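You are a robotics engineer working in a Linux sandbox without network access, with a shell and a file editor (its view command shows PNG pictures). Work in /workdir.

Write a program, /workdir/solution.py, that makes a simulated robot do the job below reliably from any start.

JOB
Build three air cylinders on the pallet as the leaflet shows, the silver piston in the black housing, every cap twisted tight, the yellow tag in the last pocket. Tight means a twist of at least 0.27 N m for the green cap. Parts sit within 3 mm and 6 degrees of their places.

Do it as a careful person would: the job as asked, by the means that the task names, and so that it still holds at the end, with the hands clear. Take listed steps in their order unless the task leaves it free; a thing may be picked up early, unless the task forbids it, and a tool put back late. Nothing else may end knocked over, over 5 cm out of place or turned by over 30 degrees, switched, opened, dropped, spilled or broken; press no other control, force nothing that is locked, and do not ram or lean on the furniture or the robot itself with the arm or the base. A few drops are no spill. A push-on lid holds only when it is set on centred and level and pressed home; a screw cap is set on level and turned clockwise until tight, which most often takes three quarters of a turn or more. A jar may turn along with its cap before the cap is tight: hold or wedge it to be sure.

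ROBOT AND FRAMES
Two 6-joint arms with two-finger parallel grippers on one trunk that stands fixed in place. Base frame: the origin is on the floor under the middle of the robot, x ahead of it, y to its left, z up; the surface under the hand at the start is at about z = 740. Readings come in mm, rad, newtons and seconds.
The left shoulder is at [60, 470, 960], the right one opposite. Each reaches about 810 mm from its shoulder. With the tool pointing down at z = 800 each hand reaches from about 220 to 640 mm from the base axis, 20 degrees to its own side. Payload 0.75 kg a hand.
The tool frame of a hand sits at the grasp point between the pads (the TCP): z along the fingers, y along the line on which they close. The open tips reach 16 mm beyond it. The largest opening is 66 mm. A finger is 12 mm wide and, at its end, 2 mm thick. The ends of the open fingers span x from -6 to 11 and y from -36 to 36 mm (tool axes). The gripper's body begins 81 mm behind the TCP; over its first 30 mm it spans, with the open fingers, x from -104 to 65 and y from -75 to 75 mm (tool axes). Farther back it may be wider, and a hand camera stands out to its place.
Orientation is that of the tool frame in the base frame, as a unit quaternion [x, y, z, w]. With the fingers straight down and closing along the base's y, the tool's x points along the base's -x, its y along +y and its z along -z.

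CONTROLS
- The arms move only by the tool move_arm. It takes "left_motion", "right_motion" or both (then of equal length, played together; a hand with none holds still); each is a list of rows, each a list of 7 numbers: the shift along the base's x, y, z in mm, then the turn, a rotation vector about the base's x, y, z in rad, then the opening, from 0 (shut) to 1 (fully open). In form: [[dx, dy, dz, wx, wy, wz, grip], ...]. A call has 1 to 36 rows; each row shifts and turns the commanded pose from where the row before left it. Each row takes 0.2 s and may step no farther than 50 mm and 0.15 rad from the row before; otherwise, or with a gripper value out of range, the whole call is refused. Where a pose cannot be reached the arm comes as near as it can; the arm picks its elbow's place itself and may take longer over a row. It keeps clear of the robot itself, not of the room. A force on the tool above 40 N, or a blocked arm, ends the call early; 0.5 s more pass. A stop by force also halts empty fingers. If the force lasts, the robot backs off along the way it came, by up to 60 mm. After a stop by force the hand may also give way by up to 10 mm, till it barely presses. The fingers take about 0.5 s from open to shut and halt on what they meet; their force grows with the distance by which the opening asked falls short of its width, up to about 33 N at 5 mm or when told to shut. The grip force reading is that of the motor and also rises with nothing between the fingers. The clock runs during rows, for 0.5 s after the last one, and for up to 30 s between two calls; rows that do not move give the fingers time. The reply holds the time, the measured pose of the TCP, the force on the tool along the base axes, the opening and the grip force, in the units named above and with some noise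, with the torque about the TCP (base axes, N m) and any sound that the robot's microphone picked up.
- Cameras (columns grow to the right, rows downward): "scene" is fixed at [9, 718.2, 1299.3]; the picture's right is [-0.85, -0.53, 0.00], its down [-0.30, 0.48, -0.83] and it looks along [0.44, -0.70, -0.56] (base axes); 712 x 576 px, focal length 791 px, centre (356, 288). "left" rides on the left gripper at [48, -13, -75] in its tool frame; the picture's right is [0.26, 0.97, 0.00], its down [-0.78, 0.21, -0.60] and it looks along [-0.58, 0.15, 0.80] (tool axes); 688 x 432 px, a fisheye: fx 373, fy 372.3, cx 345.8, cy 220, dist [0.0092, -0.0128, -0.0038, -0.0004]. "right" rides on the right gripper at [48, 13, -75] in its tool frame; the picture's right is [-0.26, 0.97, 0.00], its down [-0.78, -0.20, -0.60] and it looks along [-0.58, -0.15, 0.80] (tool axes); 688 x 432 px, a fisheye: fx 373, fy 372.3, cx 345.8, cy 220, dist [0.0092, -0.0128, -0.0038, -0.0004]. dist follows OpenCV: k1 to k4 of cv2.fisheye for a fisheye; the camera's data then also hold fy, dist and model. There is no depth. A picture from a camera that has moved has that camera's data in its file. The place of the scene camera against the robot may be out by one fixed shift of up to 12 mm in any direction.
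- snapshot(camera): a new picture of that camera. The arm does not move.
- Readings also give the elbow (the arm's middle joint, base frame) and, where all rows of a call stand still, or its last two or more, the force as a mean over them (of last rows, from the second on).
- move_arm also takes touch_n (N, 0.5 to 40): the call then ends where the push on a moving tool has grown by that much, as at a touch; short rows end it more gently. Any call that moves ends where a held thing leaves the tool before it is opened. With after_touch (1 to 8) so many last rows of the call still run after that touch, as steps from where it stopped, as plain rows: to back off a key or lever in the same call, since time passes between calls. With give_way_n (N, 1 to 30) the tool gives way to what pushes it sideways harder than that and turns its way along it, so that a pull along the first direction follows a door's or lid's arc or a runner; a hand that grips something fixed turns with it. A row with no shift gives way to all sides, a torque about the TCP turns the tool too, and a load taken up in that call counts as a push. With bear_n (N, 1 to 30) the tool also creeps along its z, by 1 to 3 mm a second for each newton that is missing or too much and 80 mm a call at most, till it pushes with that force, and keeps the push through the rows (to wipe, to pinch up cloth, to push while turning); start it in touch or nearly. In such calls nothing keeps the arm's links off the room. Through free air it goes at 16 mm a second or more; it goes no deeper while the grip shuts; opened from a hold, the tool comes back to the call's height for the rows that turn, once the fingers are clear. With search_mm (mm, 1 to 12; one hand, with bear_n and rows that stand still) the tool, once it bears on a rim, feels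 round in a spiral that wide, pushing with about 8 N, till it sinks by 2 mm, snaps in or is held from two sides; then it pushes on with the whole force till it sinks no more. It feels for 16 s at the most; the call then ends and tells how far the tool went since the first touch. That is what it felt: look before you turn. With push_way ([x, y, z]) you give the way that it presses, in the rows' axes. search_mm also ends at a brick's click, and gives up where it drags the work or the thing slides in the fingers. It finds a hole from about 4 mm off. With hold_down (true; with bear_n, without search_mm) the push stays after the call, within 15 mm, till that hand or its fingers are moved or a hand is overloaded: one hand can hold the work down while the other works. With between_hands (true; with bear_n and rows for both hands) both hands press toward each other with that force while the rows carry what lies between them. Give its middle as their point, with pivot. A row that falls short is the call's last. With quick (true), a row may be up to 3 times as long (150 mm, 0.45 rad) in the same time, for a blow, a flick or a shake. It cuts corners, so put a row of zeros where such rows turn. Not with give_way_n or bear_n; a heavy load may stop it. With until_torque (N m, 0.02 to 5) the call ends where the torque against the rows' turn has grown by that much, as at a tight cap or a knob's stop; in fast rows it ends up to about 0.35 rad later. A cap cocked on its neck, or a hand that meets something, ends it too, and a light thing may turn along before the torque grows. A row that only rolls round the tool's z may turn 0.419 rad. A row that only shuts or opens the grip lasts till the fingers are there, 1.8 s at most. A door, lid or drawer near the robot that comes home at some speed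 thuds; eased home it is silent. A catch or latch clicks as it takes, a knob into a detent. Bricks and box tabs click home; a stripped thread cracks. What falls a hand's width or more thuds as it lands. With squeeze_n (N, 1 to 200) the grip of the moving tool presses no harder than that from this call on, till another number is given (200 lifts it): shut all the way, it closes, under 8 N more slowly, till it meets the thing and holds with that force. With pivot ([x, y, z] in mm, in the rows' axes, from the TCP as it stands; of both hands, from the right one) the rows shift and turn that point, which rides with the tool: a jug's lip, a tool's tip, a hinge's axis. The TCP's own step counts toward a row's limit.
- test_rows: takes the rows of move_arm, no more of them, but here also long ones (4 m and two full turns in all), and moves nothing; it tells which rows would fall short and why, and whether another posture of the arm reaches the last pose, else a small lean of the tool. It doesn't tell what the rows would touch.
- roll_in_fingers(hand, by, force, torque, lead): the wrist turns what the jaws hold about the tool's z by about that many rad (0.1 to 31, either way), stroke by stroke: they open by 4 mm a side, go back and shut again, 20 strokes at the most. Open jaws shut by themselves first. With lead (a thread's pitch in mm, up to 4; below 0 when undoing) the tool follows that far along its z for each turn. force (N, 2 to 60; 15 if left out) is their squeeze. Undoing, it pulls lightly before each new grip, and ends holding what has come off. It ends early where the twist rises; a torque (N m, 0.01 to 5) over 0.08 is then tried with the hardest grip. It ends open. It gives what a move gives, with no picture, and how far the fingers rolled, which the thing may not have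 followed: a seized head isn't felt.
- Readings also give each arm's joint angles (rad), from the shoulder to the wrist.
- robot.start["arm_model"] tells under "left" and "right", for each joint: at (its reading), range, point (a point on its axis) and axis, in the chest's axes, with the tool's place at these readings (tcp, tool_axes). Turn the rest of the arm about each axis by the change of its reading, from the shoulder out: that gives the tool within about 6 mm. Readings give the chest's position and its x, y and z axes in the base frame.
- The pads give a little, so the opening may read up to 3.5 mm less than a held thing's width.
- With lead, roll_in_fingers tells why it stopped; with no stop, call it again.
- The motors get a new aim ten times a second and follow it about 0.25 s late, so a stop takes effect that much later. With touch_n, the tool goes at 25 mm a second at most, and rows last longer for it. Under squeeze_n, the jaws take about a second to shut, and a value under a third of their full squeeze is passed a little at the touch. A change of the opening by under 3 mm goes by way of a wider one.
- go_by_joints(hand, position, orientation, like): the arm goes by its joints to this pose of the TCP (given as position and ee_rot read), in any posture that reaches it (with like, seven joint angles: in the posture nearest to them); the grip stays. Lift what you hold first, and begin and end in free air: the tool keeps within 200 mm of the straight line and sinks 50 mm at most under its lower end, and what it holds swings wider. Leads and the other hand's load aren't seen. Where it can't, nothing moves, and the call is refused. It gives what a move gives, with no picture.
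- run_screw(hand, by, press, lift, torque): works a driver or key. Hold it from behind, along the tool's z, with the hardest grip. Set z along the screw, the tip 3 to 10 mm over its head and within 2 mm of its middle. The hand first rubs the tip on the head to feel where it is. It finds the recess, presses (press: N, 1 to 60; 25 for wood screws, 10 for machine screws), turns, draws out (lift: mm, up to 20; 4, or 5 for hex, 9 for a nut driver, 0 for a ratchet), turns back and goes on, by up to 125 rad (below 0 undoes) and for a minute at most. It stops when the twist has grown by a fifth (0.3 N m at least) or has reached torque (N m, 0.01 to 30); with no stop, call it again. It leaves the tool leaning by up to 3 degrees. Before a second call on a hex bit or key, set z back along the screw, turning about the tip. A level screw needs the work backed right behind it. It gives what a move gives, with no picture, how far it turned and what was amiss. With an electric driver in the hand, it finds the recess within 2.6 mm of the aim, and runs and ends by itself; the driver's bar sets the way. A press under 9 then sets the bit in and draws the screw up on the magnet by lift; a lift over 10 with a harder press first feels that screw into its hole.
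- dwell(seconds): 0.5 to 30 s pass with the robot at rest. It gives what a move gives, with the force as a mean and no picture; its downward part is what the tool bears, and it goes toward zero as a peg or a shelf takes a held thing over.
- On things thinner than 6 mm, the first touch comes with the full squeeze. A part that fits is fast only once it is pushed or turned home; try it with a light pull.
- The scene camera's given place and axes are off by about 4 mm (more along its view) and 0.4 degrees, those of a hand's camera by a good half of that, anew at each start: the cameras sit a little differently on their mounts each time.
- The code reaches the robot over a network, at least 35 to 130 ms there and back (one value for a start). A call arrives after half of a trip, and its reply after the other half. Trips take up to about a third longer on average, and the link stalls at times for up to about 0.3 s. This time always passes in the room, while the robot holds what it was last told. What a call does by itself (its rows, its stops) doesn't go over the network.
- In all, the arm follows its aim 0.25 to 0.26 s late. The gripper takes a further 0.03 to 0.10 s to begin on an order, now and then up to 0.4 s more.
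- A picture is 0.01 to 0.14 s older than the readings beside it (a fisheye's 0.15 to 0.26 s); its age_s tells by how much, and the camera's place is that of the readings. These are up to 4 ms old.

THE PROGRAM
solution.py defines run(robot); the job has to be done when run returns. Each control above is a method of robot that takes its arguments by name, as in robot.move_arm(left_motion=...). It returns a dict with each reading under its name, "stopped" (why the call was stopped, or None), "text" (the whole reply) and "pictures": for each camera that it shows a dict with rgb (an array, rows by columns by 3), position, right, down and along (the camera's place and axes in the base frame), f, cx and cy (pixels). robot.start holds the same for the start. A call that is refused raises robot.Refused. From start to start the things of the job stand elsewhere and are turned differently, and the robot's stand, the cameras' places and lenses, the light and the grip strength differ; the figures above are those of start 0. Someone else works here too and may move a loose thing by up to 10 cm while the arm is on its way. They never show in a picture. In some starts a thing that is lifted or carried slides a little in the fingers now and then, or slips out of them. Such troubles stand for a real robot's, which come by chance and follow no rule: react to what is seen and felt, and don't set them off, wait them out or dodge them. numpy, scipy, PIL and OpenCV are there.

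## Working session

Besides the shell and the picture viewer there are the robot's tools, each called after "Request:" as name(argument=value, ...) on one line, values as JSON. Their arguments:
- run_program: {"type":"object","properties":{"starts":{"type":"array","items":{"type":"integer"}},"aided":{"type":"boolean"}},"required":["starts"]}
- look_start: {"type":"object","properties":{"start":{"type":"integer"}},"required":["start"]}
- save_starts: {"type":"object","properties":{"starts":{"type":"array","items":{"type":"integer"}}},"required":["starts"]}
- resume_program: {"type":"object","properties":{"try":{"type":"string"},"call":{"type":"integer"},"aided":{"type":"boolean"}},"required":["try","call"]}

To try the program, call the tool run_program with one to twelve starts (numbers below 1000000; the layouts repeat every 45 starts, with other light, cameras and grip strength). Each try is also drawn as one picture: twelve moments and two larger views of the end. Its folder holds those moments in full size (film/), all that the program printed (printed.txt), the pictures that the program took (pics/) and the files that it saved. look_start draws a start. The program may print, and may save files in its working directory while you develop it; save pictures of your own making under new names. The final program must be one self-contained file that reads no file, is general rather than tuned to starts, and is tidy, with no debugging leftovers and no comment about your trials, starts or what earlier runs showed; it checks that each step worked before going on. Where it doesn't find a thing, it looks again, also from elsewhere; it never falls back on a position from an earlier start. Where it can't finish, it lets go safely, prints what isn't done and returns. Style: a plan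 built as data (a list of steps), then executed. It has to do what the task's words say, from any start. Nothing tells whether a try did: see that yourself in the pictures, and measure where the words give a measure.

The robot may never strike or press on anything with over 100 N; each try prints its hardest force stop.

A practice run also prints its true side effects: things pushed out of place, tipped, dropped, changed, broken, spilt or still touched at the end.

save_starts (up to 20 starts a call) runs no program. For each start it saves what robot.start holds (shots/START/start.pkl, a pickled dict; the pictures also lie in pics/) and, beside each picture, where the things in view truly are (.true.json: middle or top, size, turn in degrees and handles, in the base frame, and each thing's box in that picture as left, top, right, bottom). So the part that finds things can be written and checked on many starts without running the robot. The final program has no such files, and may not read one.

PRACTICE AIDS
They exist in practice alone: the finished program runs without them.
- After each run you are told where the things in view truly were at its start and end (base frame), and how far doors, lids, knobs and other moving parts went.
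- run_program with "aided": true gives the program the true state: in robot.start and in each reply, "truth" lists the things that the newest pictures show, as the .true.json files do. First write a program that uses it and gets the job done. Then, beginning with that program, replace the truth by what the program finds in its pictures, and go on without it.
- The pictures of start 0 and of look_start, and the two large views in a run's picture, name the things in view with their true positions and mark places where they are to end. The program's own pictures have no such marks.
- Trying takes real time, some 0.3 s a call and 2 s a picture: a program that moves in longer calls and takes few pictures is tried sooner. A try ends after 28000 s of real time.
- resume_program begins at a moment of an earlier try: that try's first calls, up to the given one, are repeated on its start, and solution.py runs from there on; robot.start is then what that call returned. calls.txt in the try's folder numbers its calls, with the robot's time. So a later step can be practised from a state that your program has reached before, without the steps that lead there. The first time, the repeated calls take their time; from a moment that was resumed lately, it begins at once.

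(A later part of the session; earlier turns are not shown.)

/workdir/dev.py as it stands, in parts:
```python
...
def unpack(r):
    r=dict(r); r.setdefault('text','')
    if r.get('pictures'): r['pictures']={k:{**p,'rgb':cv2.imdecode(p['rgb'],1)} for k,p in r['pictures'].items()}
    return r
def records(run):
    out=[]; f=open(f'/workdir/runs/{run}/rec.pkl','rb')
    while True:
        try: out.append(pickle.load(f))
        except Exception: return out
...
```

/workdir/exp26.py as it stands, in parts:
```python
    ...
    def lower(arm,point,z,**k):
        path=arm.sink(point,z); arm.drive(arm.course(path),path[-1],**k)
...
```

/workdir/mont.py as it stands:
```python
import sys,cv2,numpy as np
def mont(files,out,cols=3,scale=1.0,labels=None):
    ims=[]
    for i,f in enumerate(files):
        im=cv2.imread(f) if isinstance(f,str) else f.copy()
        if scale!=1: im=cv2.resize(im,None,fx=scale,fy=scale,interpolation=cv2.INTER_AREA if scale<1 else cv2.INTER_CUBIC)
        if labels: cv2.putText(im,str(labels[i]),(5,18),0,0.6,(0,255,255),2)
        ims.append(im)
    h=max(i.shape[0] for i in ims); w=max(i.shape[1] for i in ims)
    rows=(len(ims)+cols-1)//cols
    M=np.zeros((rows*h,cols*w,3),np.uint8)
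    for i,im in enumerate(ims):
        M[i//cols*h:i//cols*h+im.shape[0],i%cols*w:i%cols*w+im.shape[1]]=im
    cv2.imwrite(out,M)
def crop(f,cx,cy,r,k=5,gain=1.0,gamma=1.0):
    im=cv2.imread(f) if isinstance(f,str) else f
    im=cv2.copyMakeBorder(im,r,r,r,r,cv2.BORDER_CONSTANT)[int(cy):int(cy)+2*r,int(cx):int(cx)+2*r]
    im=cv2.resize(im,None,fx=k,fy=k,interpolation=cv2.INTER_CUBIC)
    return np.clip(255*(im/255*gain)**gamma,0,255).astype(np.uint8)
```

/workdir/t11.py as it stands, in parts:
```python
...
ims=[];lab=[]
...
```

```bash
cd /workdir; f=runs/040_start34/log.txt; n=$(grep -n "===== fit the green cap (front right" $f | head -1 | cut -d: -f1); tail -n +$n $f | cut -c1-220 | head -120
```

```text
===== fit the green cap (front right pocket) call 558 sim 851 real 1680
558 plan green cap 2.0 left [ 15.  20. -90.  20.] None
 sight green cap 0.73 [482.21 191.71 765.  ] [-1.62 -1.62  0.  ] 0 green cap [477, 194, 765] y-82.0 t0
  refine 69 76 [ 1.15  0.37 -1.34 -0.02  0.05 -0.  ] [483.37 192.08 763.66]
  marks 58 1.63
  refine 70 76 [ 0.37 -0.51  0.55 -0.01  0.03 -0.  ] [483.74 191.57 764.22]
  marks 58 1.66
566  pick error [ 1.02 -0.08 -0.22] opening 51.1
567  shut 38.5 [ 8.09 -0.   19.95]
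  pocket (48, 49) 0.57 109 129 [-0.36 -0.22 -0.38] [440.28  24.37 264.32]
  held green cap 0.39 47 55 [-0.2   0.1   0.11  1.01  0.29 -0.35] [ 7.9   0.1  20.06]
  marks 12 1.49
  lined True [ 0.12 -0.01  0.  ]
  sunk [ 0.02 -0.15 -0.83] [-4.   7.6  3.3] lean 20
582  check green cap (78, 78) 0.69 69 76 [-0.06 -0.64  1.35  1.45  3.58 -0.  ] 1.00 THETA 1 dz 16 tilt 0 5 housing yaw 174.0
RESULT True bronze spring [391, -31, 786] y-50.0 t0 | silver housing [394, -30, 783] y174.0 t0 | black piston [393, -30, 784] y-110.0 t0 | green cap [393, -29, 799] y-127.0 t5
===== tighten the cylinder (front right pocket) call 582 sim 887 real 1725
582 plan cylinder 1.0 right [ 15.   0. 120.   0.] None
 sight cylinder 0.71 [399.7  -32.24 785.4 ] [ 0.   -0.81  0.  ] 0 bronze spring [391, -31, 786] y-50.0 t0 | silver housing [394, -30, 783] y174.0 t0 | black piston [393, -30, 784] y-110.0 t0 | green cap [393, -29, 799] y
  capped 0.73 75 76 [-1.66  0.31  2.64  1.6   4.29  0.  ] THETA 1 dz 16 tilt 0 5 housing yaw 174.0
  refine 75 76 [-1.19  0.13  2.62  0.    0.    0.  ] [398.51 -32.11 788.02]
  capped 0.71 74 76 [-0.67  0.5   0.12  1.62  4.5  -0.  ] THETA 1 dz 16 tilt 0 5 housing yaw 174.0
  refine 74 76 [-0.18  0.32  0.1   0.    0.    0.  ] [398.34 -31.78 788.12]
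590  pick error [-0.25 -0.95  1.76] opening 54.8
591  shut 38.5 [ 3.36 -0.09 28.36]
597  side 34 38 [ 0.07 -3.87  4.27  0.02 -0.09 -0.  ]
599  side 31 38 [-0.05 -0.11 -0.04  0.26 -0.12  0.  ]
601  side error [ 1.36  0.54 -0.53] proud 2.7
  capped 0.72 76 76 [ 0.54  0.54  3.79  2.15  2.9  -0.  ] THETA 1 dz 16 tilt 0 4 housing yaw 152.0
  capped 0.71 74 76 [ 0.32  0.74  3.91  2.84  2.61 -0.  ] THETA 1 dz 16 tilt 0 4 housing yaw 152.0
615  regrip error [ 0.7   0.62 -0.63]
616  shut 38.7
618  rubbed [0.93 1.29 0.42] [ 8.7 12.7  5.1]
  peek THETA 2 dz 16 tilt 0 5 housing yaw 152.0
653  TWIST no stop 8 5 5 1 2 6 -1 2 6 4 2 3 4 4 -1 2 1 3 -2 3 1 7 6 9 7 4 7 5 2 9 0 1 -1 2
653 RETRY the cap turns but does not take
  capped 0.74 72 76 [ 0.77 -0.41  0.92 -0.38 -1.01  0.  ] THETA 17 dz 13 tilt 1 1 housing yaw 152.0
  capped 0.72 72 76 [ 0.72 -0.22  0.72  0.42 -0.56  0.  ] THETA 17 dz 13 tilt 1 1 housing yaw 152.0
662  regrip error [-0.44 -0.25 -0.38]
663  shut 39.1
665  rubbed [1.53 1.18 1.91] [ 8.3 13.4  6. ]
  peek THETA 17 dz 13 tilt 2 2 housing yaw 152.0
700  TWIST no stop 6 5 7 6 6 5 8 7 10 14 21 22 26 25 22 31 30 33 42 34 29 24 33 31 12 18 -1 -3 14 -3 3 3 -1 2
700 RETRY the cap turns but does not take
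  capped 0.74 74 76 [ 0.55 -0.28  0.77  0.76  0.09  0.  ] THETA 76 dz 12 tilt 1 1 housing yaw 150.0
  capped 0.73 75 76 [ 0.77  0.03  0.12  0.48 -0.23  0.  ] THETA 76 dz 12 tilt 1 1 housing yaw 150.0
711  regrip error [ 0.06 -0.22  0.22]
712  shut 39.0
  capped 0.74 74 76 [ 0.89 -0.43  0.46 -0.75 -0.04  0.  ] THETA 76 dz 12 tilt 1 1 housing yaw 150.0
  capped 0.73 75 76 [ 1.08 -0.12  0.52 -0.07 -0.59  0.  ] THETA 76 dz 12 tilt 1 1 housing yaw 150.0
724  regrip error [-0.14 -0.49 -0.32]
725  shut 39.2
  capped 0.74 76 76 [ 1.12 -0.21  0.65 -1.29 -0.85  0.  ] THETA 76 dz 12 tilt 1 1 housing yaw 150.0
  capped 0.72 74 76 [ 0.89 -0.    0.5  -0.5  -0.65  0.  ] THETA 76 dz 13 tilt 1 1 housing yaw 150.0
735  regrip error [-0.27 -0.41 -0.04]
736  shut 38.4
738  rubbed [2.17 1.48 2.74] [ 6.5 11.3  5. ]
  peek THETA 75 dz 13 tilt 2 2 housing yaw 150.0
773  TWIST no stop 34 45 46 46 39 28 22 36 50 42 33 31 24 42 54 48 21 32 39 10 11 20 -11 -6 14 -4 -4 4 7 -3 3 0 0 4
773 RETRY the cap turns but does not take
  capped 0.63 74 76 [ 0.55 -0.61  0.2   8.36 -1.32  0.  ] THETA 77 dz 13 tilt 8 8 housing yaw 145.0
  capped 0.50 72 76 [ 0.37 -0.47  0.24  8.44 -1.3  -0.  ] THETA 77 dz 12 tilt 8 8 housing yaw 145.0
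783  regrip error [0.5  0.86 0.48]
784  shut 39.6
  capped 0.74 76 76 [ 0.84 -0.89  1.04  4.81 -1.75  0.  ] THETA 77 dz 13 tilt 8 8 housing yaw 145.0
  capped 0.70 73 76 [ 0.84 -0.81  0.66  5.33 -1.56 -0.01] THETA 77 dz 13 tilt 8 8 housing yaw 145.0
794  regrip error [-0.13 -0.87 -0.44]
795  shut 39.1
  capped 0.73 76 76 [ 0.51 -0.78  0.68  4.69 -2.19  0.  ] THETA 77 dz 13 tilt 8 8 housing yaw 145.0
  capped 0.70 76 76 [ 0.87 -0.74  0.71  5.74 -1.77 -0.  ] THETA 77 dz 13 tilt 8 8 housing yaw 145.0
808  regrip error [-0.4  -0.06  0.08]
809  shut 39.1
811  rubbed [1.78 1.45 2.82] [5.2 9.1 3.4]
  peek THETA 77 dz 12 tilt 8 8 housing yaw 145.0
846  TWIST no stop -0 25 30 41 34 28 27 21 33 45 37 26 26 28 37 44 29 7 13 12 5 -7 -3 1 2 1 0 1 -1 6 2 0 0 4
846 RETRY the cap turns but does not take
  capped 0.12 5 73 [-3.88 -7.19  0.25 -0.04  0.95  0.  ] THETA 87 dz 8 tilt 46 46 housing yaw 150.0
851 RETRY the cap is not to be seen
  capped 0.11 9 76 [-7.54 -1.83  0.95  0.33 -0.94  0.  ] THETA 87 dz 9 tilt 46 46 housing yaw 150.0
856 RETRY the cap is not to be seen
  capped 0.12 10 76 [-7.39 -1.79  1.25  0.44 -0.52 -0.  ] THETA 87 dz 9 tilt 46 46 housing yaw 150.0
861 RETRY the cap is not to be seen
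  capped 0.11 7 76 [-6.21 -2.92 -0.3   0.05 -0.27  0.  ] THETA 87 dz 9 tilt 46 46 housing yaw 150.0
866 RETRY the cap is not to be seen
  capped 0.12 8 76 [-6.47 -2.41 -0.5   0.37 -1.82  0.  ] THETA 87 dz 9 tilt 46 46 housing yaw 150.0
871 RETRY the cap is not to be seen
  capped 0.12 11 76 [-7.36 -1.82  1.57  0.55 -1.7  -0.  ] THETA 87 dz 9 tilt 45 45 housing yaw 150.0
876 RETRY the cap is not to be seen
880 SETBACK the cap is not to be seen
  held cylinder 0.00 3 52 [-0.04  0.05  0.11 -0.33 -0.01 -0.34] [11.49 -0.95  9.13]
884  set down [ 0.61 -3.84  3.66] tilt 34 [-5.7  7.3 10.3]
===== tighten the cylinder (front right pocket) call 889 sim 1238 real 2336
889 plan cylinder 0.5 right [ 15.   0. 120.   0.] None
 sight cylinder 0.00 [259.7  -44.86 754.4 ] [-13. -13.  -0.] 0 silver housing [259, -52, 760] y149.0 t90
loose
913 SETBACK no cylinder could be taken where one had been seen
===== tighten the cylinder (front right pocket) call 913 sim 1274 real 2393
loose 
  silver housing [409.36  86.36 787.5 ] tilt 180 0.41
935 SETBACK it has fallen apart
===== clear the green cap (front right pocket) call 935 sim 1311 real 2460
===== clear the black piston (front right pocket) call 935 sim 1311 real 2460
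===== clear the spring (front right pocket) call 935 sim 1311 real 2460
===== fit the silver housing (front right pocket) call 935 sim 1311 real 2460
935 plan silver housing 12.0 left [ 45.  30.  60. -40.] [294.   3. 740.]
 sight silver housing 0.07 [409.36  84.73 787.5 ] [ 0.   -1.62  0.  ] 0 
 sight silver housing 0.22 [396.36  74.17 794.9 ] [-13.   -12.19   7.4 ] 90 
loose 
  silver housing [262.28 -54.22 759.9 ] tilt 90 0.47
959 SETBACK no silver housing could be taken where one had been seen
===== fit the silver housing (front right pocket) call 959 sim 1371 real 2538
959 plan silver housing 11.5 left [  60.  -40. -120.   40.] [294.   3. 740.]
 sight silver housing 0.09 [258.22 -63.16 752.5 ] [-4.06 -8.94 -7.4 ] 0 bronze spring [256, -55, 757] y-30.0 t90 | silver housing [259, -52, 760] y149.0 t90 | black piston [258, -53, 758] y143.0 t94 | green cap [252, -63
 sight silver housing 0.44 [262.28 -55.84 759.9 ] [ 0.   -1.62  0.  ] 90 bronze spring [256, -55, 757] y-30.0 t90 | silver housing [259, -52, 760] y149.0 t90 | black piston [258, -53, 758] y143.0 t94 | green cap [252, -6
  refine 31 38 [ 0.07  0.51 -1.29 -1.36  0.82 -1.44] [262.63 -55.49 758.26]
  refine 32 38 [ 0.4   0.55  0.67  0.54 -0.32  0.74] [262.89 -54.86 759.07]
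967  pick error [-1.54  2.2  -4.74] opening 66.1
968  shut 38.8 [18.33 -0.47 13.37]
  held silver housing 0.37 22 25 [-0.83  0.63  0.38 -0.63 -0.87  0.75] [17.5   0.16 13.76]
973  set down [ 1.31 -2.53  0.93] tilt 10 [-5.3  7.   7.8]
```

```bash
cd /workdir; cat tw.py; python3 tw.py 040 | cut -c1-230
```

```text
"""twist sequences"""
import sys,glob,re
for f in sorted(glob.glob(f'/workdir/runs/{sys.argv[1]}*/log.txt')):
    s='';last='';var=''
    for l in open(f):
        if l.startswith('VARIANT'): var=re.sub(r".*'rub': ([\d.]+).*",r'rub\1',l.strip()) if 'rub' in l else 'V0'
        if (l.startswith('=====') or l.startswith('done') or l.startswith('GAVE')) and s: print(f.split('/')[-2][9:],var,s); s=''
        m=re.search(r'THETA (-?\d+) dz (-?\d+) tilt (\d+) (\d+)',l)
        if m: last='%s/%s/%s,%s'%m.groups()
        if l.startswith('===== tighten'): s=last+' '; last=''; first=True
        if not s: continue
        if l.startswith('  capped') and first and m: s+='> '+last+' '; first=False
        if l.startswith('  peek'): s+='R '+last+' '
        if 'regrip error' in l: err=re.findall(r'-?\d+\.?\d*',l.split('[')[1])
        if re.match(r'\d+  shut',l): first=True; s+='S%s '%l.split()[2] 
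        if 'TWIST' in l: s+='z%s '%err[2]+('NO ' if 'no stop' in l else 'OK%s '%l.split('ramp')[1].split()[0]); 
        if 'RETRY' in l or 'SETBACK' in l: s+='! '
31 V0 0/16/0,5 > 0/16/0,5 S38.6 > -2/13/0,0 S38.6 R -2/13/0,0 z0.44 OK5 > 58/13/0,0 S38.5 
31 V0 -3/16/0,6 > -3/16/0,6 S38.3 > -3/15/0,5 S38.3 R -3/14/0,5 z0.09 NO ! > 11/13/0,0 S38.3 R 11/12/0,0 z-0.59 OK2 ! > 30/13/0,0 S38.3 z-0.11 OK3 > 30/13/0,0 S38.3 
31 V0 -1/16/0,6 > -1/16/0,6 S38.7 > -2/16/1,4 S37.8 R -2/14/1,5 z-0.57 NO ! > 13/13/1,1 S38.0 R 14/12/1,1 z-0.37 OK7 > 74/13/1,1 S38.5 
32 V0 0/16/0,4 > 0/16/0,4 S38.8 > 2/12/1,1 S38.3 R 2/13/1,1 z-0.06 OK6 > 62/13/1,1 S38.6 
32 V0 0/16/0,4 > 0/16/0,4 S38.8 > 4/12/0,0 S38.5 R 4/13/1,1 z0.36 OK6 > 63/13/1,1 S38.8 
32 V0 -1/13/0,0 > -1/13/0,0 S38.2 > -1/13/1,1 S38.1 R -1/13/1,1 z-0.55 NO ! > 15/13/1,1 S38.4 R 15/13/1,1 z-0.27 OK4 > 47/12/1,1 S38.5 
33 V0 0/13/0,0 > 0/13/0,0 S38.7 > 0/13/0,0 S38.1 R 1/13/1,1 z0.22 OK6 > 60/13/1,1 S38.6 
33 V0 -3/13/0,0 > -3/13/0,0 S39.1 > -3/12/0,0 S38.6 R -3/14/0,0 z-0.64 OK1 ! > 39/13/0,0 S38.4 z0.69 OK6 > -21/13/0,0 S38.8 
33 V0 1/16/0,6 > 1/16/0,6 S39.0 ! 
33 V0 1/16/0,6 > -14/17/0,180 S38.9 > -18/17/0,180 S38.5 R -18/17/1,178 z0.66 NO ! > -2/17/1,179 S38.5 R -2/17/1,179 z0.52 NO ! > 13/16/1,179 S38.8 > 13/16/1,179 S38.8 > 12/16/1,179 S38.2 R 12/17/1,179 z0.11 NO ! > 27/16/1,179 ! !
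33 V0 27/16/1,179 ! 
33 V0  ! 
34 V0 -1/16/0,5 > -1/16/0,5 S38.8 > -2/16/1,5 S38.2 R -1/14/1,4 z-0.52 NO ! > 14/13/1,1 S38.6 R 14/13/1,1 z-0.54 OK6 > 35/13/1,1 S38.8 
34 V0 -1/16/0,6 > -1/16/0,6 S39.1 > -1/13/1,1 S38.7 R -1/13/1,1 z0.45 OK7 > 59/12/0,0 S38.9 
34 V0 1/16/0,5 > 1/16/0,5 S38.5 > 1/16/0,4 S38.7 R 2/16/0,5 z-0.63 NO ! > 17/13/1,1 S39.1 R 17/13/2,2 z-0.38 NO ! > 76/12/1,1 S39.0 > 76/12/1,1 S39.2 > 76/12/1,1 S38.4 R 75/13/2,2 z-0.04 NO ! > 77/13/8,8 S39.6 > 77/13/8,8 S39.1 > 
34 V0 87/9/45,45 ! 
34 V0  ! 
35 V0 1/16/0,4 > 1/16/0,4 S38.8 > 1/15/1,4 S38.2 R 1/14/1,4 z0.02 NO ! > 17/12/0,0 S38.5 R 17/13/1,1 z-0.57 OK5 > 77/13/1,1 S38.5 
35 V0 1/13/0,0 > 1/13/0,0 S38.6 > 1/13/0,0 S38.2 R 2/12/0,0 z-0.58 OK5 > 62/13/0,0 S38.7 
35 V0 1/13/0,0 > 1/13/0,0 S38.8 > 1/13/0,0 S38.6 R 3/13/1,1 z-0.33 OK5 > 62/13/1,1 S38.7 
36 V0 0/13/0,0 > 0/13/0,0 S38.7 > 0/13/0,0 S38.4 R 0/13/1,1 z-0.7 OK6 > 75/13/1,1 S38.8 
36 V0 2/16/0,5 > 2/16/0,5 S39.0 > -1/16/1,3 S38.4 R -2/13/1,1 z0.46 OK5 > 58/13/1,1 S38.6 
36 V0 0/16/0,6 > 0/16/0,6 S39.0 > 1/13/0,0 S39.0 R 1/13/1,1 z-0.73 OK6 > 61/13/0,0 S38.6 
37 V0 0/13/0,0 > 0/13/0,0 S38.6 > 1/13/0,0 S38.1 R 1/13/1,1 z-0.4 OK6 > 61/13/0,0 S38.4 
37 V0 0/16/0,5 > 0/16/0,5 S38.8 > 1/15/1,5 S38.8 R 1/14/1,6 z0.5 NO ! > 17/12/1,1 S38.5 R 18/13/1,1 z0.16 OK7 > 77/12/0,0 S38.8 
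37 V0 1/16/0,4 > 1/16/0,4 S38.8 > 4/13/0,0 S38.3 R 5/13/1,1 z-0.57 OK6 > 64/13/1,1 S38.9 
38 V0 0/16/0,6 > 0/16/0,6 S38.6 > 1/15/0,4 S38.1 R 1/13/1,1 z0.18 OK6 > 60/12/1,1 S38.8 
38 V0 5/16/0,4 > 5/16/0,4 S38.6 > 5/16/0,4 S38.3 R 6/14/0,4 z-0.29 NO ! > 21/13/0,0 S38.3 R 20/13/0,1 z-0.5 OK6 > 2/13/0,0 S38.5 
38 V0 -1/13/0,0 > -1/13/0,0 S38.1 > 0/13/0,0 S38.4 R 0/12/1,1 z-0.61 OK5 > 59/12/0,0 S38.5 
39 V0 1/16/0,4 > 1/16/0,4 S38.6 > 1/13/1,1 S38.7 R 0/13/1,1 z-0.54 OK7 > 60/12/1,1 S38.9 
39 V0 0/16/0,5 > 0/16/0,5 S38.8 > 0/16/1,4 S38.1 R 2/15/1,4 z-0.5 NO ! > 18/12/1,1 S38.5 R 18/13/1,1 z0.16 OK4 > 78/13/1,1 S38.7 
39 V0 -1/16/0,6 > -1/16/0,6 S38.5 > -1/16/0,5 S38.2 R -1/17/0,2 z-0.6 NO ! > 15/16/0,4 S38.3 R 14/16/0,6 z0. NO ! > 29/15/1,4 S39.0 > 28/13/1,1 S39.1 > 28/13/1,1 S38.5 R 28/13/1,1 z0.45 OK5 > 88/13/1,1 S38.9 
40 V0 0/16/0,6 > 0/16/0,6 S38.8 > -1/15/0,4 S38.4 R -2/13/1,1 z-0.1 OK8 > 86/13/0,0 S38.9 
40 V0 -4/13/0,0 > -4/13/0,0 S38.9 > -4/13/0,0 S38.9 R -3/13/1,1 z0.05 OK6 > 56/13/0,0 S38.7 
40 V0 -1/13/0,0 > -1/13/0,0 S38.6 > -1/13/1,1 S38.5 R -1/13/1,1 z0.23 OK6 > 60/12/1,1 S38.5 
41 V0 0/16/0,4 > 0/16/0,4 S38.8 > 0/15/0,4 S38.2 R 0/14/0,4 z0.69 NO ! > 16/13/1,1 S38.2 R 16/12/0,0 z-0.56 OK3 > 39/13/0,0 S39.0 
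41 V0 4/13/0,0 > 4/13/0,0 S38.6 > 4/13/1,1 S38.4 R 4/13/1,0 z-0.65 OK6 > 64/13/0,0 S38.8 
41 V0 2/13/0,0 > 2/13/0,0 S38.9 > 1/12/1,1 S38.5 R 1/13/0,0 z0.01 OK7 > 61/13/0,0 S38.9 
```

```bash
cd /workdir; for f in runs/040_start*/log.txt; do grep TWIST $f | python3 -c "
import sys,re
for l in sys.stdin:
    v=re.findall(r'(?<= )-?\d+(?= |$)',l.split('TWIST')[1].split('ramp')[0])
    import numpy as np
    a=np.array(v,int)
    if a.max()>20: print('$f'[14:16],'NO' if 'no stop' in l else 'OK',len(a),'base %d'%np.median(a[:6]),' '.join(v[-18:]))
"; done; f=runs/040_start33/log.txt; n=$(grep -n "===== tighten the cylinder (front right" $f | head -1 | cut -d: -f1); tail -n +$n $f | cut -c1-250 | head -24
```

```text
31 OK 16 base 5 4 8 5 6 5 4 8 5 10 14 16 22 24 23 29 54
31 OK 7 base 24 19 24 24 23 35 43 63
31 OK 2 base 60 51 70
31 OK 18 base 6 6 -2 8 2 10 6 5 7 14 15 16 22 27 30 33 35 44 55
32 OK 16 base 3 3 1 10 4 2 9 6 7 7 13 16 18 23 28 28 54
32 OK 18 base 4 4 3 4 5 7 3 3 3 5 11 14 23 21 27 28 32 45 68
32 OK 12 base 15 9 7 14 16 22 25 28 30 34 47 53 61
33 OK 17 base 3 2 7 4 -1 3 7 2 7 8 19 24 20 27 30 26 45 59
33 OK 12 base 3 7 7 4 2 1 1 -0 1 -3 1 40 73
33 OK 16 base 1 3 4 9 0 0 -4 3 1 10 9 14 24 27 31 28 60
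34 OK 12 base 29 21 20 30 29 35 30 55 51 55 45 35 25
34 OK 21 base 5 6 5 5 6 8 11 13 16 21 23 27 32 45 42 39 27 29 40
34 NO 34 base 6 30 33 42 34 29 24 33 31 12 18 -1 -3 14 -3 3 3 -1 2
34 NO 34 base 42 21 32 39 10 11 20 -11 -6 14 -4 -4 4 7 -3 3 0 0 4
34 NO 34 base 29 29 7 13 12 5 -7 -3 1 2 1 0 1 -1 6 2 0 0 4
35 OK 17 base 4 3 3 5 6 6 3 5 7 7 12 15 19 22 25 27 46 56
35 OK 16 base 6 3 4 7 5 10 7 8 7 8 15 17 24 27 31 30 64
35 OK 18 base 6 7 6 2 6 5 6 6 5 12 11 12 23 23 27 29 33 43 61
36 OK 21 base 6 7 11 10 12 10 15 9 11 13 13 19 19 28 31 33 29 47 64
36 OK 16 base 5 6 6 6 5 2 1 4 7 7 12 17 20 23 26 26 54
36 OK 16 base 4 5 8 4 3 8 2 5 7 7 20 20 25 29 32 29 57
37 OK 16 base 5 5 5 2 6 5 3 5 4 13 15 17 22 28 34 33 57
37 OK 16 base 4 5 3 6 3 2 5 3 5 15 14 20 23 28 31 31 59
37 OK 17 base 5 5 7 5 3 2 5 6 4 9 15 20 20 25 32 27 45 63
38 OK 17 base 4 3 5 5 3 1 5 1 4 10 13 14 21 24 25 24 33 60
38 OK 27 base 2 2 2 10 7 9 13 12 10 4 8 13 19 23 27 34 35 35 59
38 OK 16 base 6 6 7 6 5 8 8 7 7 11 17 22 27 26 35 38 49
39 OK 18 base 5 7 3 5 5 7 5 4 6 11 15 22 22 30 31 32 29 41 52
39 OK 17 base 5 9 8 7 3 1 4 8 8 9 13 15 21 23 27 32 45 54
39 OK 16 base 4 2 8 4 5 2 5 6 0 10 15 13 26 25 29 29 52
40 OK 25 base 2 8 5 9 10 7 4 7 6 14 18 20 19 20 27 31 31 39 58
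40 OK 19 base 6 6 5 6 6 7 5 5 5 13 13 21 18 25 25 30 30 43 57
40 OK 18 base 5 7 3 5 5 7 6 3 3 7 12 20 19 21 26 29 31 38 48
41 OK 7 base 24 12 15 22 27 32 29 65
41 OK 18 base 5 5 10 7 5 5 6 5 4 7 13 16 23 24 30 28 40 35 53
41 OK 19 base 4 3 9 6 2 3 11 3 8 14 17 19 23 27 28 40 26 38 58
===== tighten the cylinder (front right pocket) call 528 sim 846 real 1678
528 plan cylinder 0.9 right [15.  0. 15.  0.] None
 sight cylinder 0.70 [365.78 -69.15 785.4 ] [0.   2.44 0.  ] 0 black piston [371, -70, 784] y-8.0 t0 | bronze spring [372, -71, 786] y158.0 t0 | silver housing [372, -71, 783] y130.0 t0 | green cap [371, -70, 799] y-51.0 t6
  capped 0.71 73 76 [-1.6  -0.13  2.91  2.92  5.28  0.  ] THETA 1 dz 16 tilt 0 6 housing yaw 130.0
  refine 73 76 [-1.02 -0.45  2.87  0.    0.    0.  ] [364.75 -69.6  788.27]
  capped 0.67 74 76 [-0.69  0.09  0.53  3.    5.67 -0.  ] THETA 1 dz 16 tilt 0 6 housing yaw 130.0
  refine 74 76 [-0.08 -0.24  0.49  0.    0.    0.  ] [364.68 -69.84 788.77]
537  pick error [-0.22  0.72  1.38] opening 55.7
538  shut 39.0 [ 4.01 -0.09 27.78]
540 SETBACK the right arm was stopped: stopped in row 8 (right hand): the held thing left the tool; the commanded pose is now the measured one
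loose 
  cylinder [343.08 -74.79 789.4 ] tilt 0 0.88
===== tighten the cylinder (front right pocket) call 561 sim 897 real 1747
561 plan cylinder 0.5 right [15.  0. 15.  0.] None
 sight cylinder 0.71 [343.89 -75.6  789.4 ] [ 0.81 -0.81  0.  ] 0 black piston [352, -64, 788] y-32.0 t0 | bronze spring [351, -66, 790] y142.0 t0 | silver housing [352, -64, 787] y111.0 t0 | green cap [350, -76, 804] y65.0 t180
  capped 0.72 75 76 [-0.43 -0.2   0.12 -0.03  1.32  0.  ] THETA -14 dz 17 tilt 0 180 housing yaw 111.0
  refine 75 76 [-0.28 -0.2   0.12  0.    0.    0.  ] [343.61 -75.8  789.52]
  capped 0.72 74 76 [-0.21  0.09 -0.09  0.8   1.62  0.  ] THETA -14 dz 17 tilt 0 180 housing yaw 111.0
  refine 74 76 [-0.03  0.   -0.09  0.    0.    0.  ] [343.57 -75.8  789.42]
571  pick error [-0.16  0.36  1.91] opening 56.1
572  shut 38.9 [ 4.03  0.05 28.4 ]
578  side 34 38 [ 6.2  -2.83  3.54  0.32 -0.13 -0.  ]
580  side 31 38 [0.19 0.67 0.67 0.15 0.07 0.  ]
582  side error [-0.36 -0.36  0.71] proud 0.0
```

```bash
cd /workdir; grep -l "left the tool" runs/0[2-4]*/log.txt | while read f; do echo "## $f"; grep -B4 "left the tool" $f | cut -c1-170; done; echo; grep -h "does not hold" runs/0[3-4]*/log.txt | cut -d' ' -f2- | sort | uniq -c; ls runs/040_start33 runs/040_start33/film; sed -n 536,542p runs/040_start33/calls.txt | cut -c1-200
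```

```text
## runs/037_start16/log.txt
  capped 0.68 72 76 [ 0.43 -0.12  0.36  0.12 -4.65 -0.  ] THETA -1 dz 16 tilt 0 4 housing yaw 159.0
  refine 72 76 [-0.08 -0.13  0.34  0.    0.    0.  ] [355.7   98.17 788.4 ]
796  pick error [ 0.41 -0.29  0.86] opening 56.0
797  shut 38.8 [ 3.82 -0.01 33.75]
799 SETBACK the left arm was stopped: stopped in row 8 (left hand): the held thing left the tool; the commanded pose is now the measured one
## runs/038_start43/log.txt
  capped 0.70 74 76 [-0.38  0.41  0.65  3.24  4.89  0.  ] THETA 0 dz 16 tilt 0 5 housing yaw -7.0
  refine 74 76 [0.16 0.06 0.62 0.   0.   0.  ] [393.14 -50.8  788.74]
634  pick error [ 0.32 -1.52 -1.16] opening 52.8
635  shut 38.7 [ 3.14  0.07 31.86]
637 SETBACK the right arm was stopped: stopped in row 8 (right hand): the held thing left the tool; the commanded pose is now the measured one
## runs/040_start33/log.txt
  capped 0.67 74 76 [-0.69  0.09  0.53  3.    5.67 -0.  ] THETA 1 dz 16 tilt 0 6 housing yaw 130.0
  refine 74 76 [-0.08 -0.24  0.49  0.    0.    0.  ] [364.68 -69.84 788.77]
537  pick error [-0.22  0.72  1.38] opening 55.7
538  shut 39.0 [ 4.01 -0.09 27.78]
540 SETBACK the right arm was stopped: stopped in row 8 (right hand): the held thing left the tool; the commanded pose is now the measured one

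      1 SETBACK the right hand does not hold the cylinder
runs/040_start33:
calls.txt
film
film.png
kept.pkl
log.txt
pics
printed.txt
rec.pkl
solution.py

runs/040_start33/film:
00_0s.png
01_41s.png
02_120s.png
03_181s.png
04_254s.png
05_398s.png
06_549s.png
07_837s.png
08_978s.png
09_1143s.png
10_1409s.png
11_1631s.png
536 862.7 s move_arm
537 863.5 s move_arm
538 865.1 s move_arm
539 866.5 s move_arm
540 869.3 s move_arm
541 871.5 s move_arm
542 871.6 s snapshot
```

```bash
cd /workdir; cat > t21.py <<'E'
import dev,numpy as np,sys
for run,n,arm in(('037_start16',799,'left'),('038_start43',637,'right'),('040_start33',540,'right')):
    R=dev.records(run); print(run)
    for i in range(n-3,n+2):
        name,k,r=R[i]
        if name!='move_arm': continue
        rows=np.array(k.get(arm+'_motion',[[0]*7]))
        print(i,len(rows),'t %.1f'%r['time'],r[arm+'_position'],r[arm+'_grip_width'],r[arm+'_finger_force'],r[arm+'_force'])
        if i==n: print(rows[:11].round(2)); print([l for l in r['text'].split('\n') if 'sound' in l.lower() or 'heard' in l.lower() or 'stopp' in l.lower()])
E
python3 t21.py
```

```text
037_start16
796 1 t 1081.8 [352.0, 90.9, 805.4] 56.0 0.0 [-1.0, 2.1, -2.0]
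797 1 t 1083.3 [352.4, 90.5, 805.5] 38.8 23.5 [-1.3, 0.5, 0.2]
798 4 t 1084.6 [352.2, 90.6, 818.9] 38.8 23.5 [1.3, -2.3, -6.5]
799 23 t 1086.7 [351.4, 83.7, 864.7] 0.0 18.9 [1.8, -3.8, 0.7]
[[-0.39 -0.02 -0.66  0.    0.   -0.    0.  ]
 [-0.47  0.62 18.09 -0.    0.   -0.    0.  ]
 [-0.56  0.57 18.08 -0.    0.   -0.    0.  ]
 [-1.24  1.36 -9.95  0.02  0.01  0.    0.  ]
 [-0.22 -2.98  4.38 -0.    0.    0.13  0.  ]
 [-0.29 -2.93  4.41 -0.    0.    0.13  0.  ]
 [-0.35 -2.87  4.44 -0.    0.    0.13  0.  ]
 [-0.42 -2.81  4.47 -0.    0.    0.13  0.  ]
 [-0.48 -2.75  4.5  -0.    0.    0.13  0.  ]
 [-0.55 -2.69  4.53 -0.    0.    0.13  0.  ]
 [-0.61 -2.63  4.55 -0.    0.    0.13  0.  ]]
['stopped in row 8 (left hand): the held thing left the tool; the commanded pose is now the measured one']
800 14 t 1090.1 [272.4, 403.2, 997.5] 0.0 19.1 [5.5, -1.9, 1.2]
038_start43
634 1 t 1035.0 [396.6, -47.8, 802.6] 52.8 0.1 [-2.2, -3.4, -0.8]
635 1 t 1036.5 [396.2, -47.5, 802.8] 38.7 29.9 [-1.6, -1.0, 1.0]
636 4 t 1038.0 [395.6, -48.2, 814.7] 38.7 29.8 [1.8, 2.6, -6.4]
637 8 t 1040.2 [346.7, -46.6, 927.2] 0.1 23.3 [-6.9, -9.5, -0.9]
[[ -0.68  -0.59  -2.23  -0.     0.    -0.     0.  ]
 [ -0.6   -0.77  20.65   0.     0.     0.     0.  ]
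 [ -0.68  -0.73  20.64   0.     0.     0.     0.  ]
 [-19.98  -0.92  20.53  -0.     0.01  -0.13   0.  ]
 [-18.    -0.23  23.58   0.01   0.    -0.13   0.  ]
 [-12.78  -1.16  16.05   0.01   0.    -0.09   0.  ]
 [ -5.47  -0.77   6.76   0.     0.    -0.04   0.  ]
 [  0.     0.     0.     0.     0.     0.     0.  ]]
['stopped in row 8 (right hand): the held thing left the tool; the commanded pose is now the measured one']
638 8 t 1042.5 [236.9, -191.4, 931.8] 66.1 0.3 [4.8, 6.8, 0.2]
040_start33
537 1 t 863.5 [371.8, -63.2, 802.1] 55.7 0.0 [3.6, 4.3, 0.7]
538 1 t 865.1 [372.4, -63.7, 802.2] 39.0 32.9 [-0.2, -0.7, -0.1]
539 4 t 866.5 [372.4, -64.2, 813.6] 39.0 32.8 [2.5, 4.3, -6.2]
540 8 t 869.3 [347.5, -46.5, 927.1] 0.0 25.4 [1.3, 3.3, 0.9]
[[ 0.02 -0.42 -2.63 -0.01  0.    0.    0.  ]
 [-0.58 -0.75 21.02 -0.   -0.   -0.    0.  ]
 [-0.59 -0.77 21.01 -0.   -0.   -0.    0.  ]
 [-8.44  6.98 24.1   0.01  0.01 -0.13  0.  ]
 [-9.02  5.47 24.22  0.01  0.01 -0.13  0.  ]
 [-6.85  3.08 16.98  0.01  0.01 -0.09  0.  ]
 [-3.08  1.14  7.28  0.    0.   -0.04  0.  ]
 [ 0.    0.    0.    0.    0.    0.    0.  ]]
['stopped in row 8 (right hand): the held thing left the tool; the commanded pose is now the measured one']
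541 8 t 871.5 [237.8, -188.3, 936.2] 66.1 0.0 [5.6, 7.9, -0.7]
```

```bash
cd /workdir; f=runs/040_start42/log.txt; sed -n 2,22p $f | cut -c1-150; n=$(grep -n "===== fit the spring (back right" $f | head -1 | cut -d: -f1); tail -n +$n $f | cut -c1-220 | head -60; grep -A8 "left the tool" runs/037_start16/log.txt | cut -c1-260
```

```text
vantage left 4.0 2 [437.77 -73.68   1.48]
vantage right 4.0 3 [443.78 -69.59   1.49]
vantage right 4.0 4 [445.25 -69.79   1.5 ]
loose 
  black housing [ 304.09 -184.09  752.5 ] tilt 0 0.78 
  green cap [483.64  72.72 765.  ] tilt 0 0.88 
  green cap [340.02  71.16 765.  ] tilt 0 0.86 
  green cap [412.1   70.95 765.  ] tilt 0 0.85 
  red housing [425.63 154.69 752.5 ] tilt 0 0.86 
  silver housing [560.87  15.14 752.5 ] tilt 0 0.69 
  yellow tag [246.62 -74.38 749.  ] tilt 0 0.63 
  black piston [ 569.12 -184.21  750.5 ] tilt 0 0.89 
  black piston [ 472.74 -227.92  750.5 ] tilt 0 0.76 
  silver piston [ 373.5  -303.61  750.5 ] tilt 0 0.39 
  spring [ 404.4 -258.   762.5] tilt 0 0.82 
  spring [565.98 -78.51 748.5 ] tilt 0 0.67 
  spring [ 560.47 -120.    748.5 ] tilt 0 0.60
===== fit the red housing (back left pocket) call 31 sim 46 real 410
31 plan red housing 6.9 left [ 60.  40. -45.  40.] None
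 sight red housing 0.68 [426.44 154.69 752.5 ] [0.81 0.   0.  ] 0 red housing [427, 150, 752] y-96.0 t0
  refine 172 194 [ 0.5   1.32 -0.9   0.03 -0.04 -0.  ] [426.93 156.   751.6 ]
===== fit the spring (back right pocket) call 193 sim 330 real 857
193 plan spring 2.3 right [-90.  10.  45.  10.] None
 sight spring 0.74 [ 404.53 -257.96  762.5 ] [0.13 0.04 0.  ] 0 bronze spring [401, -263, 762] y49.0 t0
  refine 46 50 [-0.23 -0.11 -0.02 -0.02  0.01  1.36] [ 404.3  -258.07  762.48]
  refine 53 61 [-0.02 -0.04 -0.02 -0.    0.    7.94] [ 404.28 -258.11  762.45]
199  pick error [-0.08 -0.24 -0.15] opening 27.8
200  shut 13.7 [ 6.77  0.03 27.17]
  pocket (78, 78) 0.38 98 157 [-0.56 -0.69 -0.1 ] [444.28 -69.45  85.19]
  held spring 0.42 36 58 [ 0.58  0.35 -0.1   9.4   0.89 55.43] [ 7.35  0.39 27.07]
  lined True [-0.33 -0.42  0.  ]
  sunk [-1.18 -1.4  -2.7 ] [-3.  -3.6  2.6] lean 10
218  check spring (76, 76) 0.33 102 169 [-0.1  -1.27 -0.76 -1.21  0.57 -0.  ] 1.00 black housing [413, -12, 783] y40.0 t0 | silver piston [413, -13, 784] y166.0 t0 | bronze spring [413, -11, 786] y-173.0 t0
220  check spring (52, 52) 0.38 95 169 [-1.39 -0.71  0.72  0.42  2.42 -0.  ] 1.00 black housing [413, -12, 783] y40.0 t0 | silver piston [413, -13, 784] y166.0 t0 | bronze spring [413, -11, 786] y-173.0 t0
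RESULT True black housing [413, -12, 783] y40.0 t0 | silver piston [413, -13, 784] y166.0 t0 | bronze spring [413, -11, 786] y-173.0 t0
===== fit the spring (front right pocket) call 220 sim 374 real 938
220 plan spring 2.5 right [30. 20. 45. 20.] None
 sight spring 0.43 [565.47 -78.4  748.5 ] [-0.51  0.11  0.  ] 0 bronze spring [563, -84, 748] y107.0 t0
  refine 67 86 [-0.32  0.17 -0.02  0.01 -0.01 -9.4 ] [565.15 -78.23 748.48]
  refine 83 110 [ -0.     0.03   0.02  -0.    -0.   -28.73] [565.14 -78.2  748.5 ]
227  pick error [0.78 0.38 0.35] opening 24.0
228  shut 14.0 [11.3   0.12 27.46]
  pocket None 0.56 108 141 [-0.28 -0.01 -0.54] [444.2  -69.72  85.33]
  held spring 0.46 52 78 [-0.09 -0.49 -0.01  5.83 -0.28 15.2 ] [11.21 -0.37 27.44]
  lined False [-0.37  0.1   0.  ]
  sunk [-0.08 -0.22 -5.23] [0.1 1.3 2.8] lean 20
247  check spring (42, 42) 0.11 30 121 [ 8.49  5.49  3.97 -0.1   1.01 -0.  ] 0.62 
249  check spring (78, 78) 0.07 11 145 [ 0.21 -0.14  0.9  -0.37 -0.36  0.  ] 0.00 
251  check spring None 0.05 12 146 [-0.55  0.26 -0.23  0.16 -0.19 -0.  ] 0.00 
RESULT False black piston [481, -25, 817] y163.0 t12 | bronze spring [482, -26, 819] y164.0 t12 | silver housing [482, -24, 816] y-72.0 t12
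  pocket (36, 36) 0.05 7 91 [ 0.13 -0.12  0.05] [443.81 -69.69  85.18]
254 SETBACK the front right pocket is not to be seen
===== fit the spring (front right pocket) call 254 sim 441 real 1056
loose 
  spring [ 266.06 -227.82  747.5 ] tilt 90 0.43
276 SETBACK no spring could be taken where one had been seen
===== fit the spring (front right pocket) call 276 sim 472 real 1119
276 plan spring 13.3 right [-45. -40.  -0.  40.] [321. -24. 740.]
loose 
  spring [ 332.06 -121.12  747.5 ] tilt 90 0.41
300 SETBACK no spring could be taken where one had been seen
===== fit the spring (front right pocket) call 300 sim 508 real 1172
300 plan spring 13.9 right [ 90. -30. -60.  50.] [ 312. -123.  740.]
 sight spring 0.25 [ 333.   -122.41  747.5 ] [ 0.94 -1.3   0.  ] 90 black piston [331, -118, 748] y6.0 t103 | bronze spring [331, -124, 747] y-2.0 t90
  refine 58 112 [ 0.15  0.25 -0.   -1.4  20.03 -1.69] [ 333.36 -122.16  747.25]
  refine 73 108 [ 0.19 -0.18  0.01  0.99 14.87  0.41] [ 333.44 -122.34  747.37]
311  pick error [0.54 2.06 0.95] opening 30.3
312  shut 16.2 [12.1  -0.21 17.5 ]
  held spring 0.00 3 75 [ 0.03 -0.16 -0.03 -0.43 -0.18 -0.45] [12.14 -0.37 17.48]
317  set down [-0.88  1.38 -2.15] tilt 11 [ -3.8 -11.8   4.2]
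322 plan spring 2.0 right [120.  20.  45.  20.] None
loose 
  spring [ 370.5  -138.83  747.5 ] tilt 90 0.33
346 SETBACK no spring could be taken where one had been seen
===== fit the spring (front right pocket) call 346 sim 592 real 1280
346 no plan spring
 sight spring 0.41 [ 371.82 -139.68  747.5 ] [ 1.32 -0.85  0.  ] 90 
  refine 84 109 [ 0.21 -0.16 -0.01 16.5  26.65  3.8 ] [ 371.59 -139.61  747.78]
349 no plan spring
 sight spring 0.33 [ 371.45 -139.5   747.5 ] [-0.14  0.11 -0.28] 90 
  refine 91 120 [ 0.63 -0.52  0.02 -2.25 -5.67  2.61] [ 371.73 -139.83  747.63]
799 SETBACK the left arm was stopped: stopped in row 8 (left hand): the held thing left the tool; the commanded pose is now the measured one
loose 
  cylinder [357.    99.11 789.4 ] tilt 0 0.87
821 plan cylinder 0.3 left [-0.  0. -0.  0.] None
 sight cylinder 0.73 (array([357.  ,  97.49, 789.4 ]), array([ 0.  , -1.62,  0.  ]), 0) black piston [354, 98, 784] y-128.0 t0 | bronze spring [353, 98, 786] y82.0 t0 | silver housing [354, 98, 783] y155.0 t0 | green cap [355, 97, 799] y96.0 t5
  capped 0.74 76 76 [ 0.55  0.34 -0.76 -3.88 -2.33  0.  ] THETA -1 dz 16 tilt 0 5 housing yaw 155.0
  refine 76 76 [ 0.3   0.76 -0.78  0.    0.    0.  ] [357.3   98.25 788.62]
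  capped 0.73 76 76 [ 0.42 -0.52  0.12 -3.48 -2.85  0.  ] THETA -1 dz 16 tilt 0 5 housing yaw 155.0
  refine 76 76 [ 0.11 -0.14  0.1   0.    0.    0.  ] [357.41  98.11 788.72]
```

View /workdir/runs/040_start42/film.png

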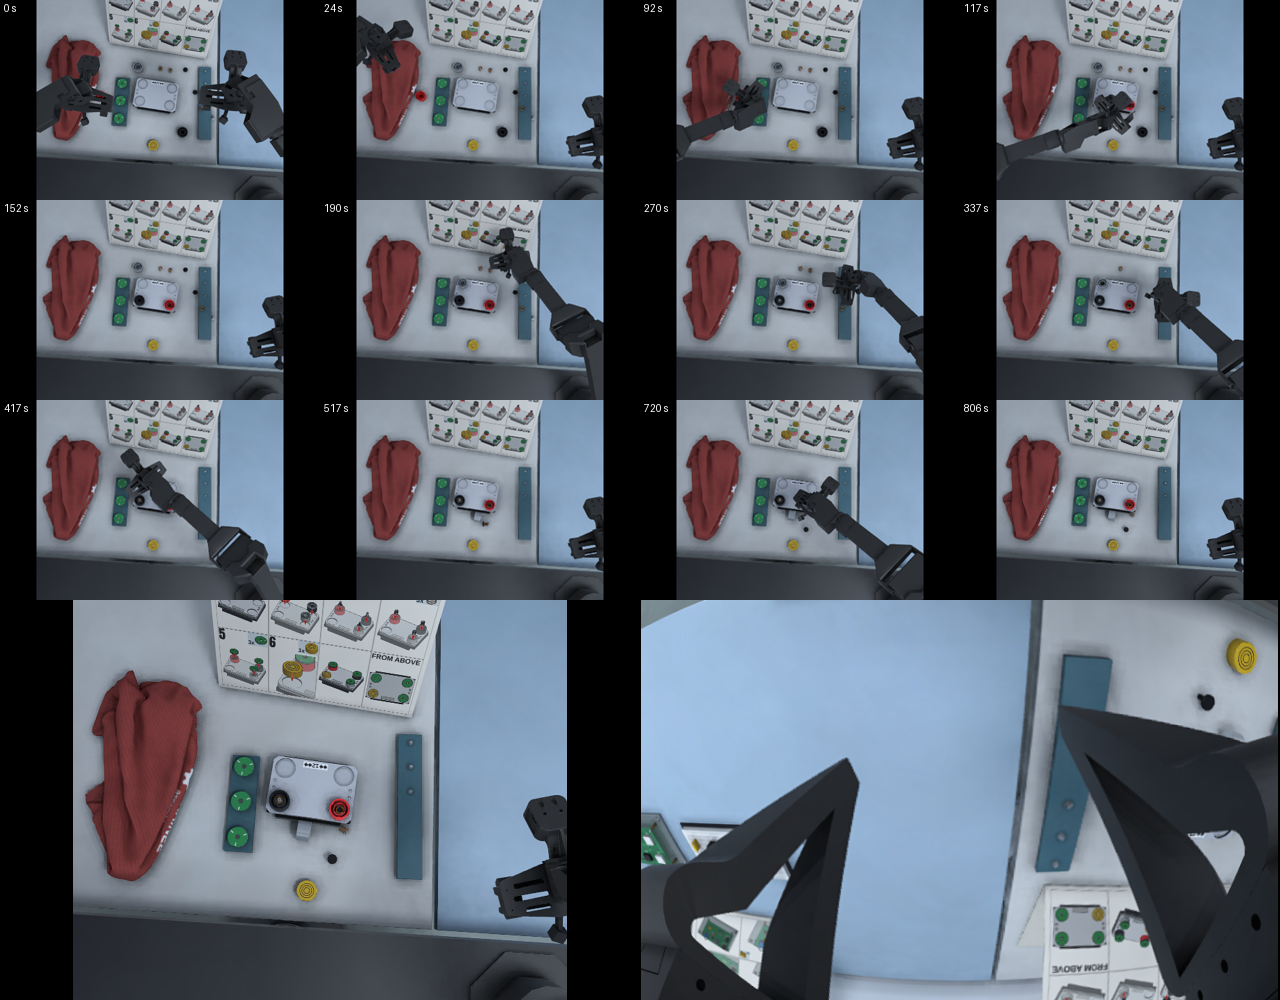

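```bash
cd /workdir; cat > t22.py <<'E'
import dev,numpy as np,sys,cv2
from mont import *
R=dev.records('040_start42'); ims=[]; lab=[]
for i in range(229,252):
    name,k,r=R[i]
    if name=='move_arm':
        rows=np.array(k.get('right_motion',[[0]*7]))
        print(i,len(rows),'t %.1f'%r['time'],r['right_position'],r['right_grip_width'],r['right_finger_force'],r['right_force'],rows[:,:3].sum(0).round(1),rows[-1,6].round(2))
    else:
        ims.append(list(dev.unpack(r)['pictures'].values())[0]['rgb'][...,::-1]); lab.append(i)
mont(ims,'v/a.png',2,1.0,lab)
E
python3 t22.py
```

```text
229 4 t 387.1 [565.0, -86.9, 779.0] 14.0 29.3 [2.7, 2.2, -6.9] [ 1.4  1.  26.1] 0.0
230 9 t 389.5 [480.8, -23.7, 864.4] 14.0 29.6 [13.6, 14.4, -2.4] [-89.3  61.1  79.4] 0.0
232 5 t 391.5 [484.3, -19.0, 827.6] 14.0 29.3 [-8.9, -9.3, 2.2] [  6.5   4.9 -52.4] 0.0
233 6 t 393.4 [486.6, -18.2, 830.4] 14.0 28.7 [-1.0, -0.6, -0.2] [ 0.7 -0.6  8.4] 0.0
234 6 t 395.3 [486.2, -18.9, 831.1] 14.0 28.9 [-7.5, -8.7, -1.3] [ 0.  -0.   1.1] 0.0
235 6 t 397.1 [487.7, -17.6, 831.7] 14.0 29.2 [-2.0, -0.5, -0.5] [0.3 0.2 0.6] 0.0
236 6 t 398.8 [487.4, -18.1, 833.1] 14.0 28.9 [-0.4, -1.5, -0.3] [-0.6 -0.4 -0.3] 0.0
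237 6 t 400.6 [486.2, -19.6, 831.4] 14.0 29.2 [-5.9, -5.9, -1.3] [-0.2  0.2  0.8] 0.0
238 6 t 402.4 [486.0, -18.1, 831.3] 14.0 29.1 [2.4, 3.0, -0.2] [ 0.1  0.6 -0.4] 0.0
239 6 t 404.2 [486.3, -18.1, 831.5] 14.0 29.0 [-1.9, -1.5, -0.4] [ 0.1 -0.2 -0.2] 0.0
240 7 t 406.2 [485.0, -20.1, 815.0] 14.0 28.5 [0.1, 1.3, 2.8] [ -3.5  -3.6 -26.1] 0.0
241 3 t 407.4 [484.7, -20.2, 808.2] 14.0 29.4 [-3.3, -2.4, 2.5] [ 0.9  0.4 -5.5] 0.0
242 1 t 408.1 [484.8, -20.1, 809.0] 14.0 29.4 [-8.3, -10.1, 0.5] [1.4 1.8 8.2] 0.0
243 1 t 414.5 [484.8, -20.2, 809.3] 17.0 0.0 [-5.9, -5.8, 0.2] [0. 0. 0.] 0.36
244 4 t 415.9 [484.0, -21.8, 821.0] 17.0 0.0 [-0.2, 0.8, -5.7] [ 1.5  1.6 29.8] 0.36
245 3 t 417.0 [478.2, -29.1, 842.5] 17.0 0.0 [12.7, 13.0, -3.1] [-9.8 -8.8 14.6] 0.36
246 1 t 423.4 [477.7, -29.1, 842.0] 17.3 0.0 [-1.0, -0.6, 0.0] [0. 0. 0.] 1.0
248 10 t 426.9 [477.0, -21.9, 843.3] 17.3 0.0 [-1.9, -2.9, 0.9] [ -1.6   3.1 -17. ] 1.0
250 16 t 431.9 [480.6, -29.2, 841.3] 17.3 0.0 [-3.4, -2.5, 1.5] [ 4.8 -6.5 -0.1] 1.0
```

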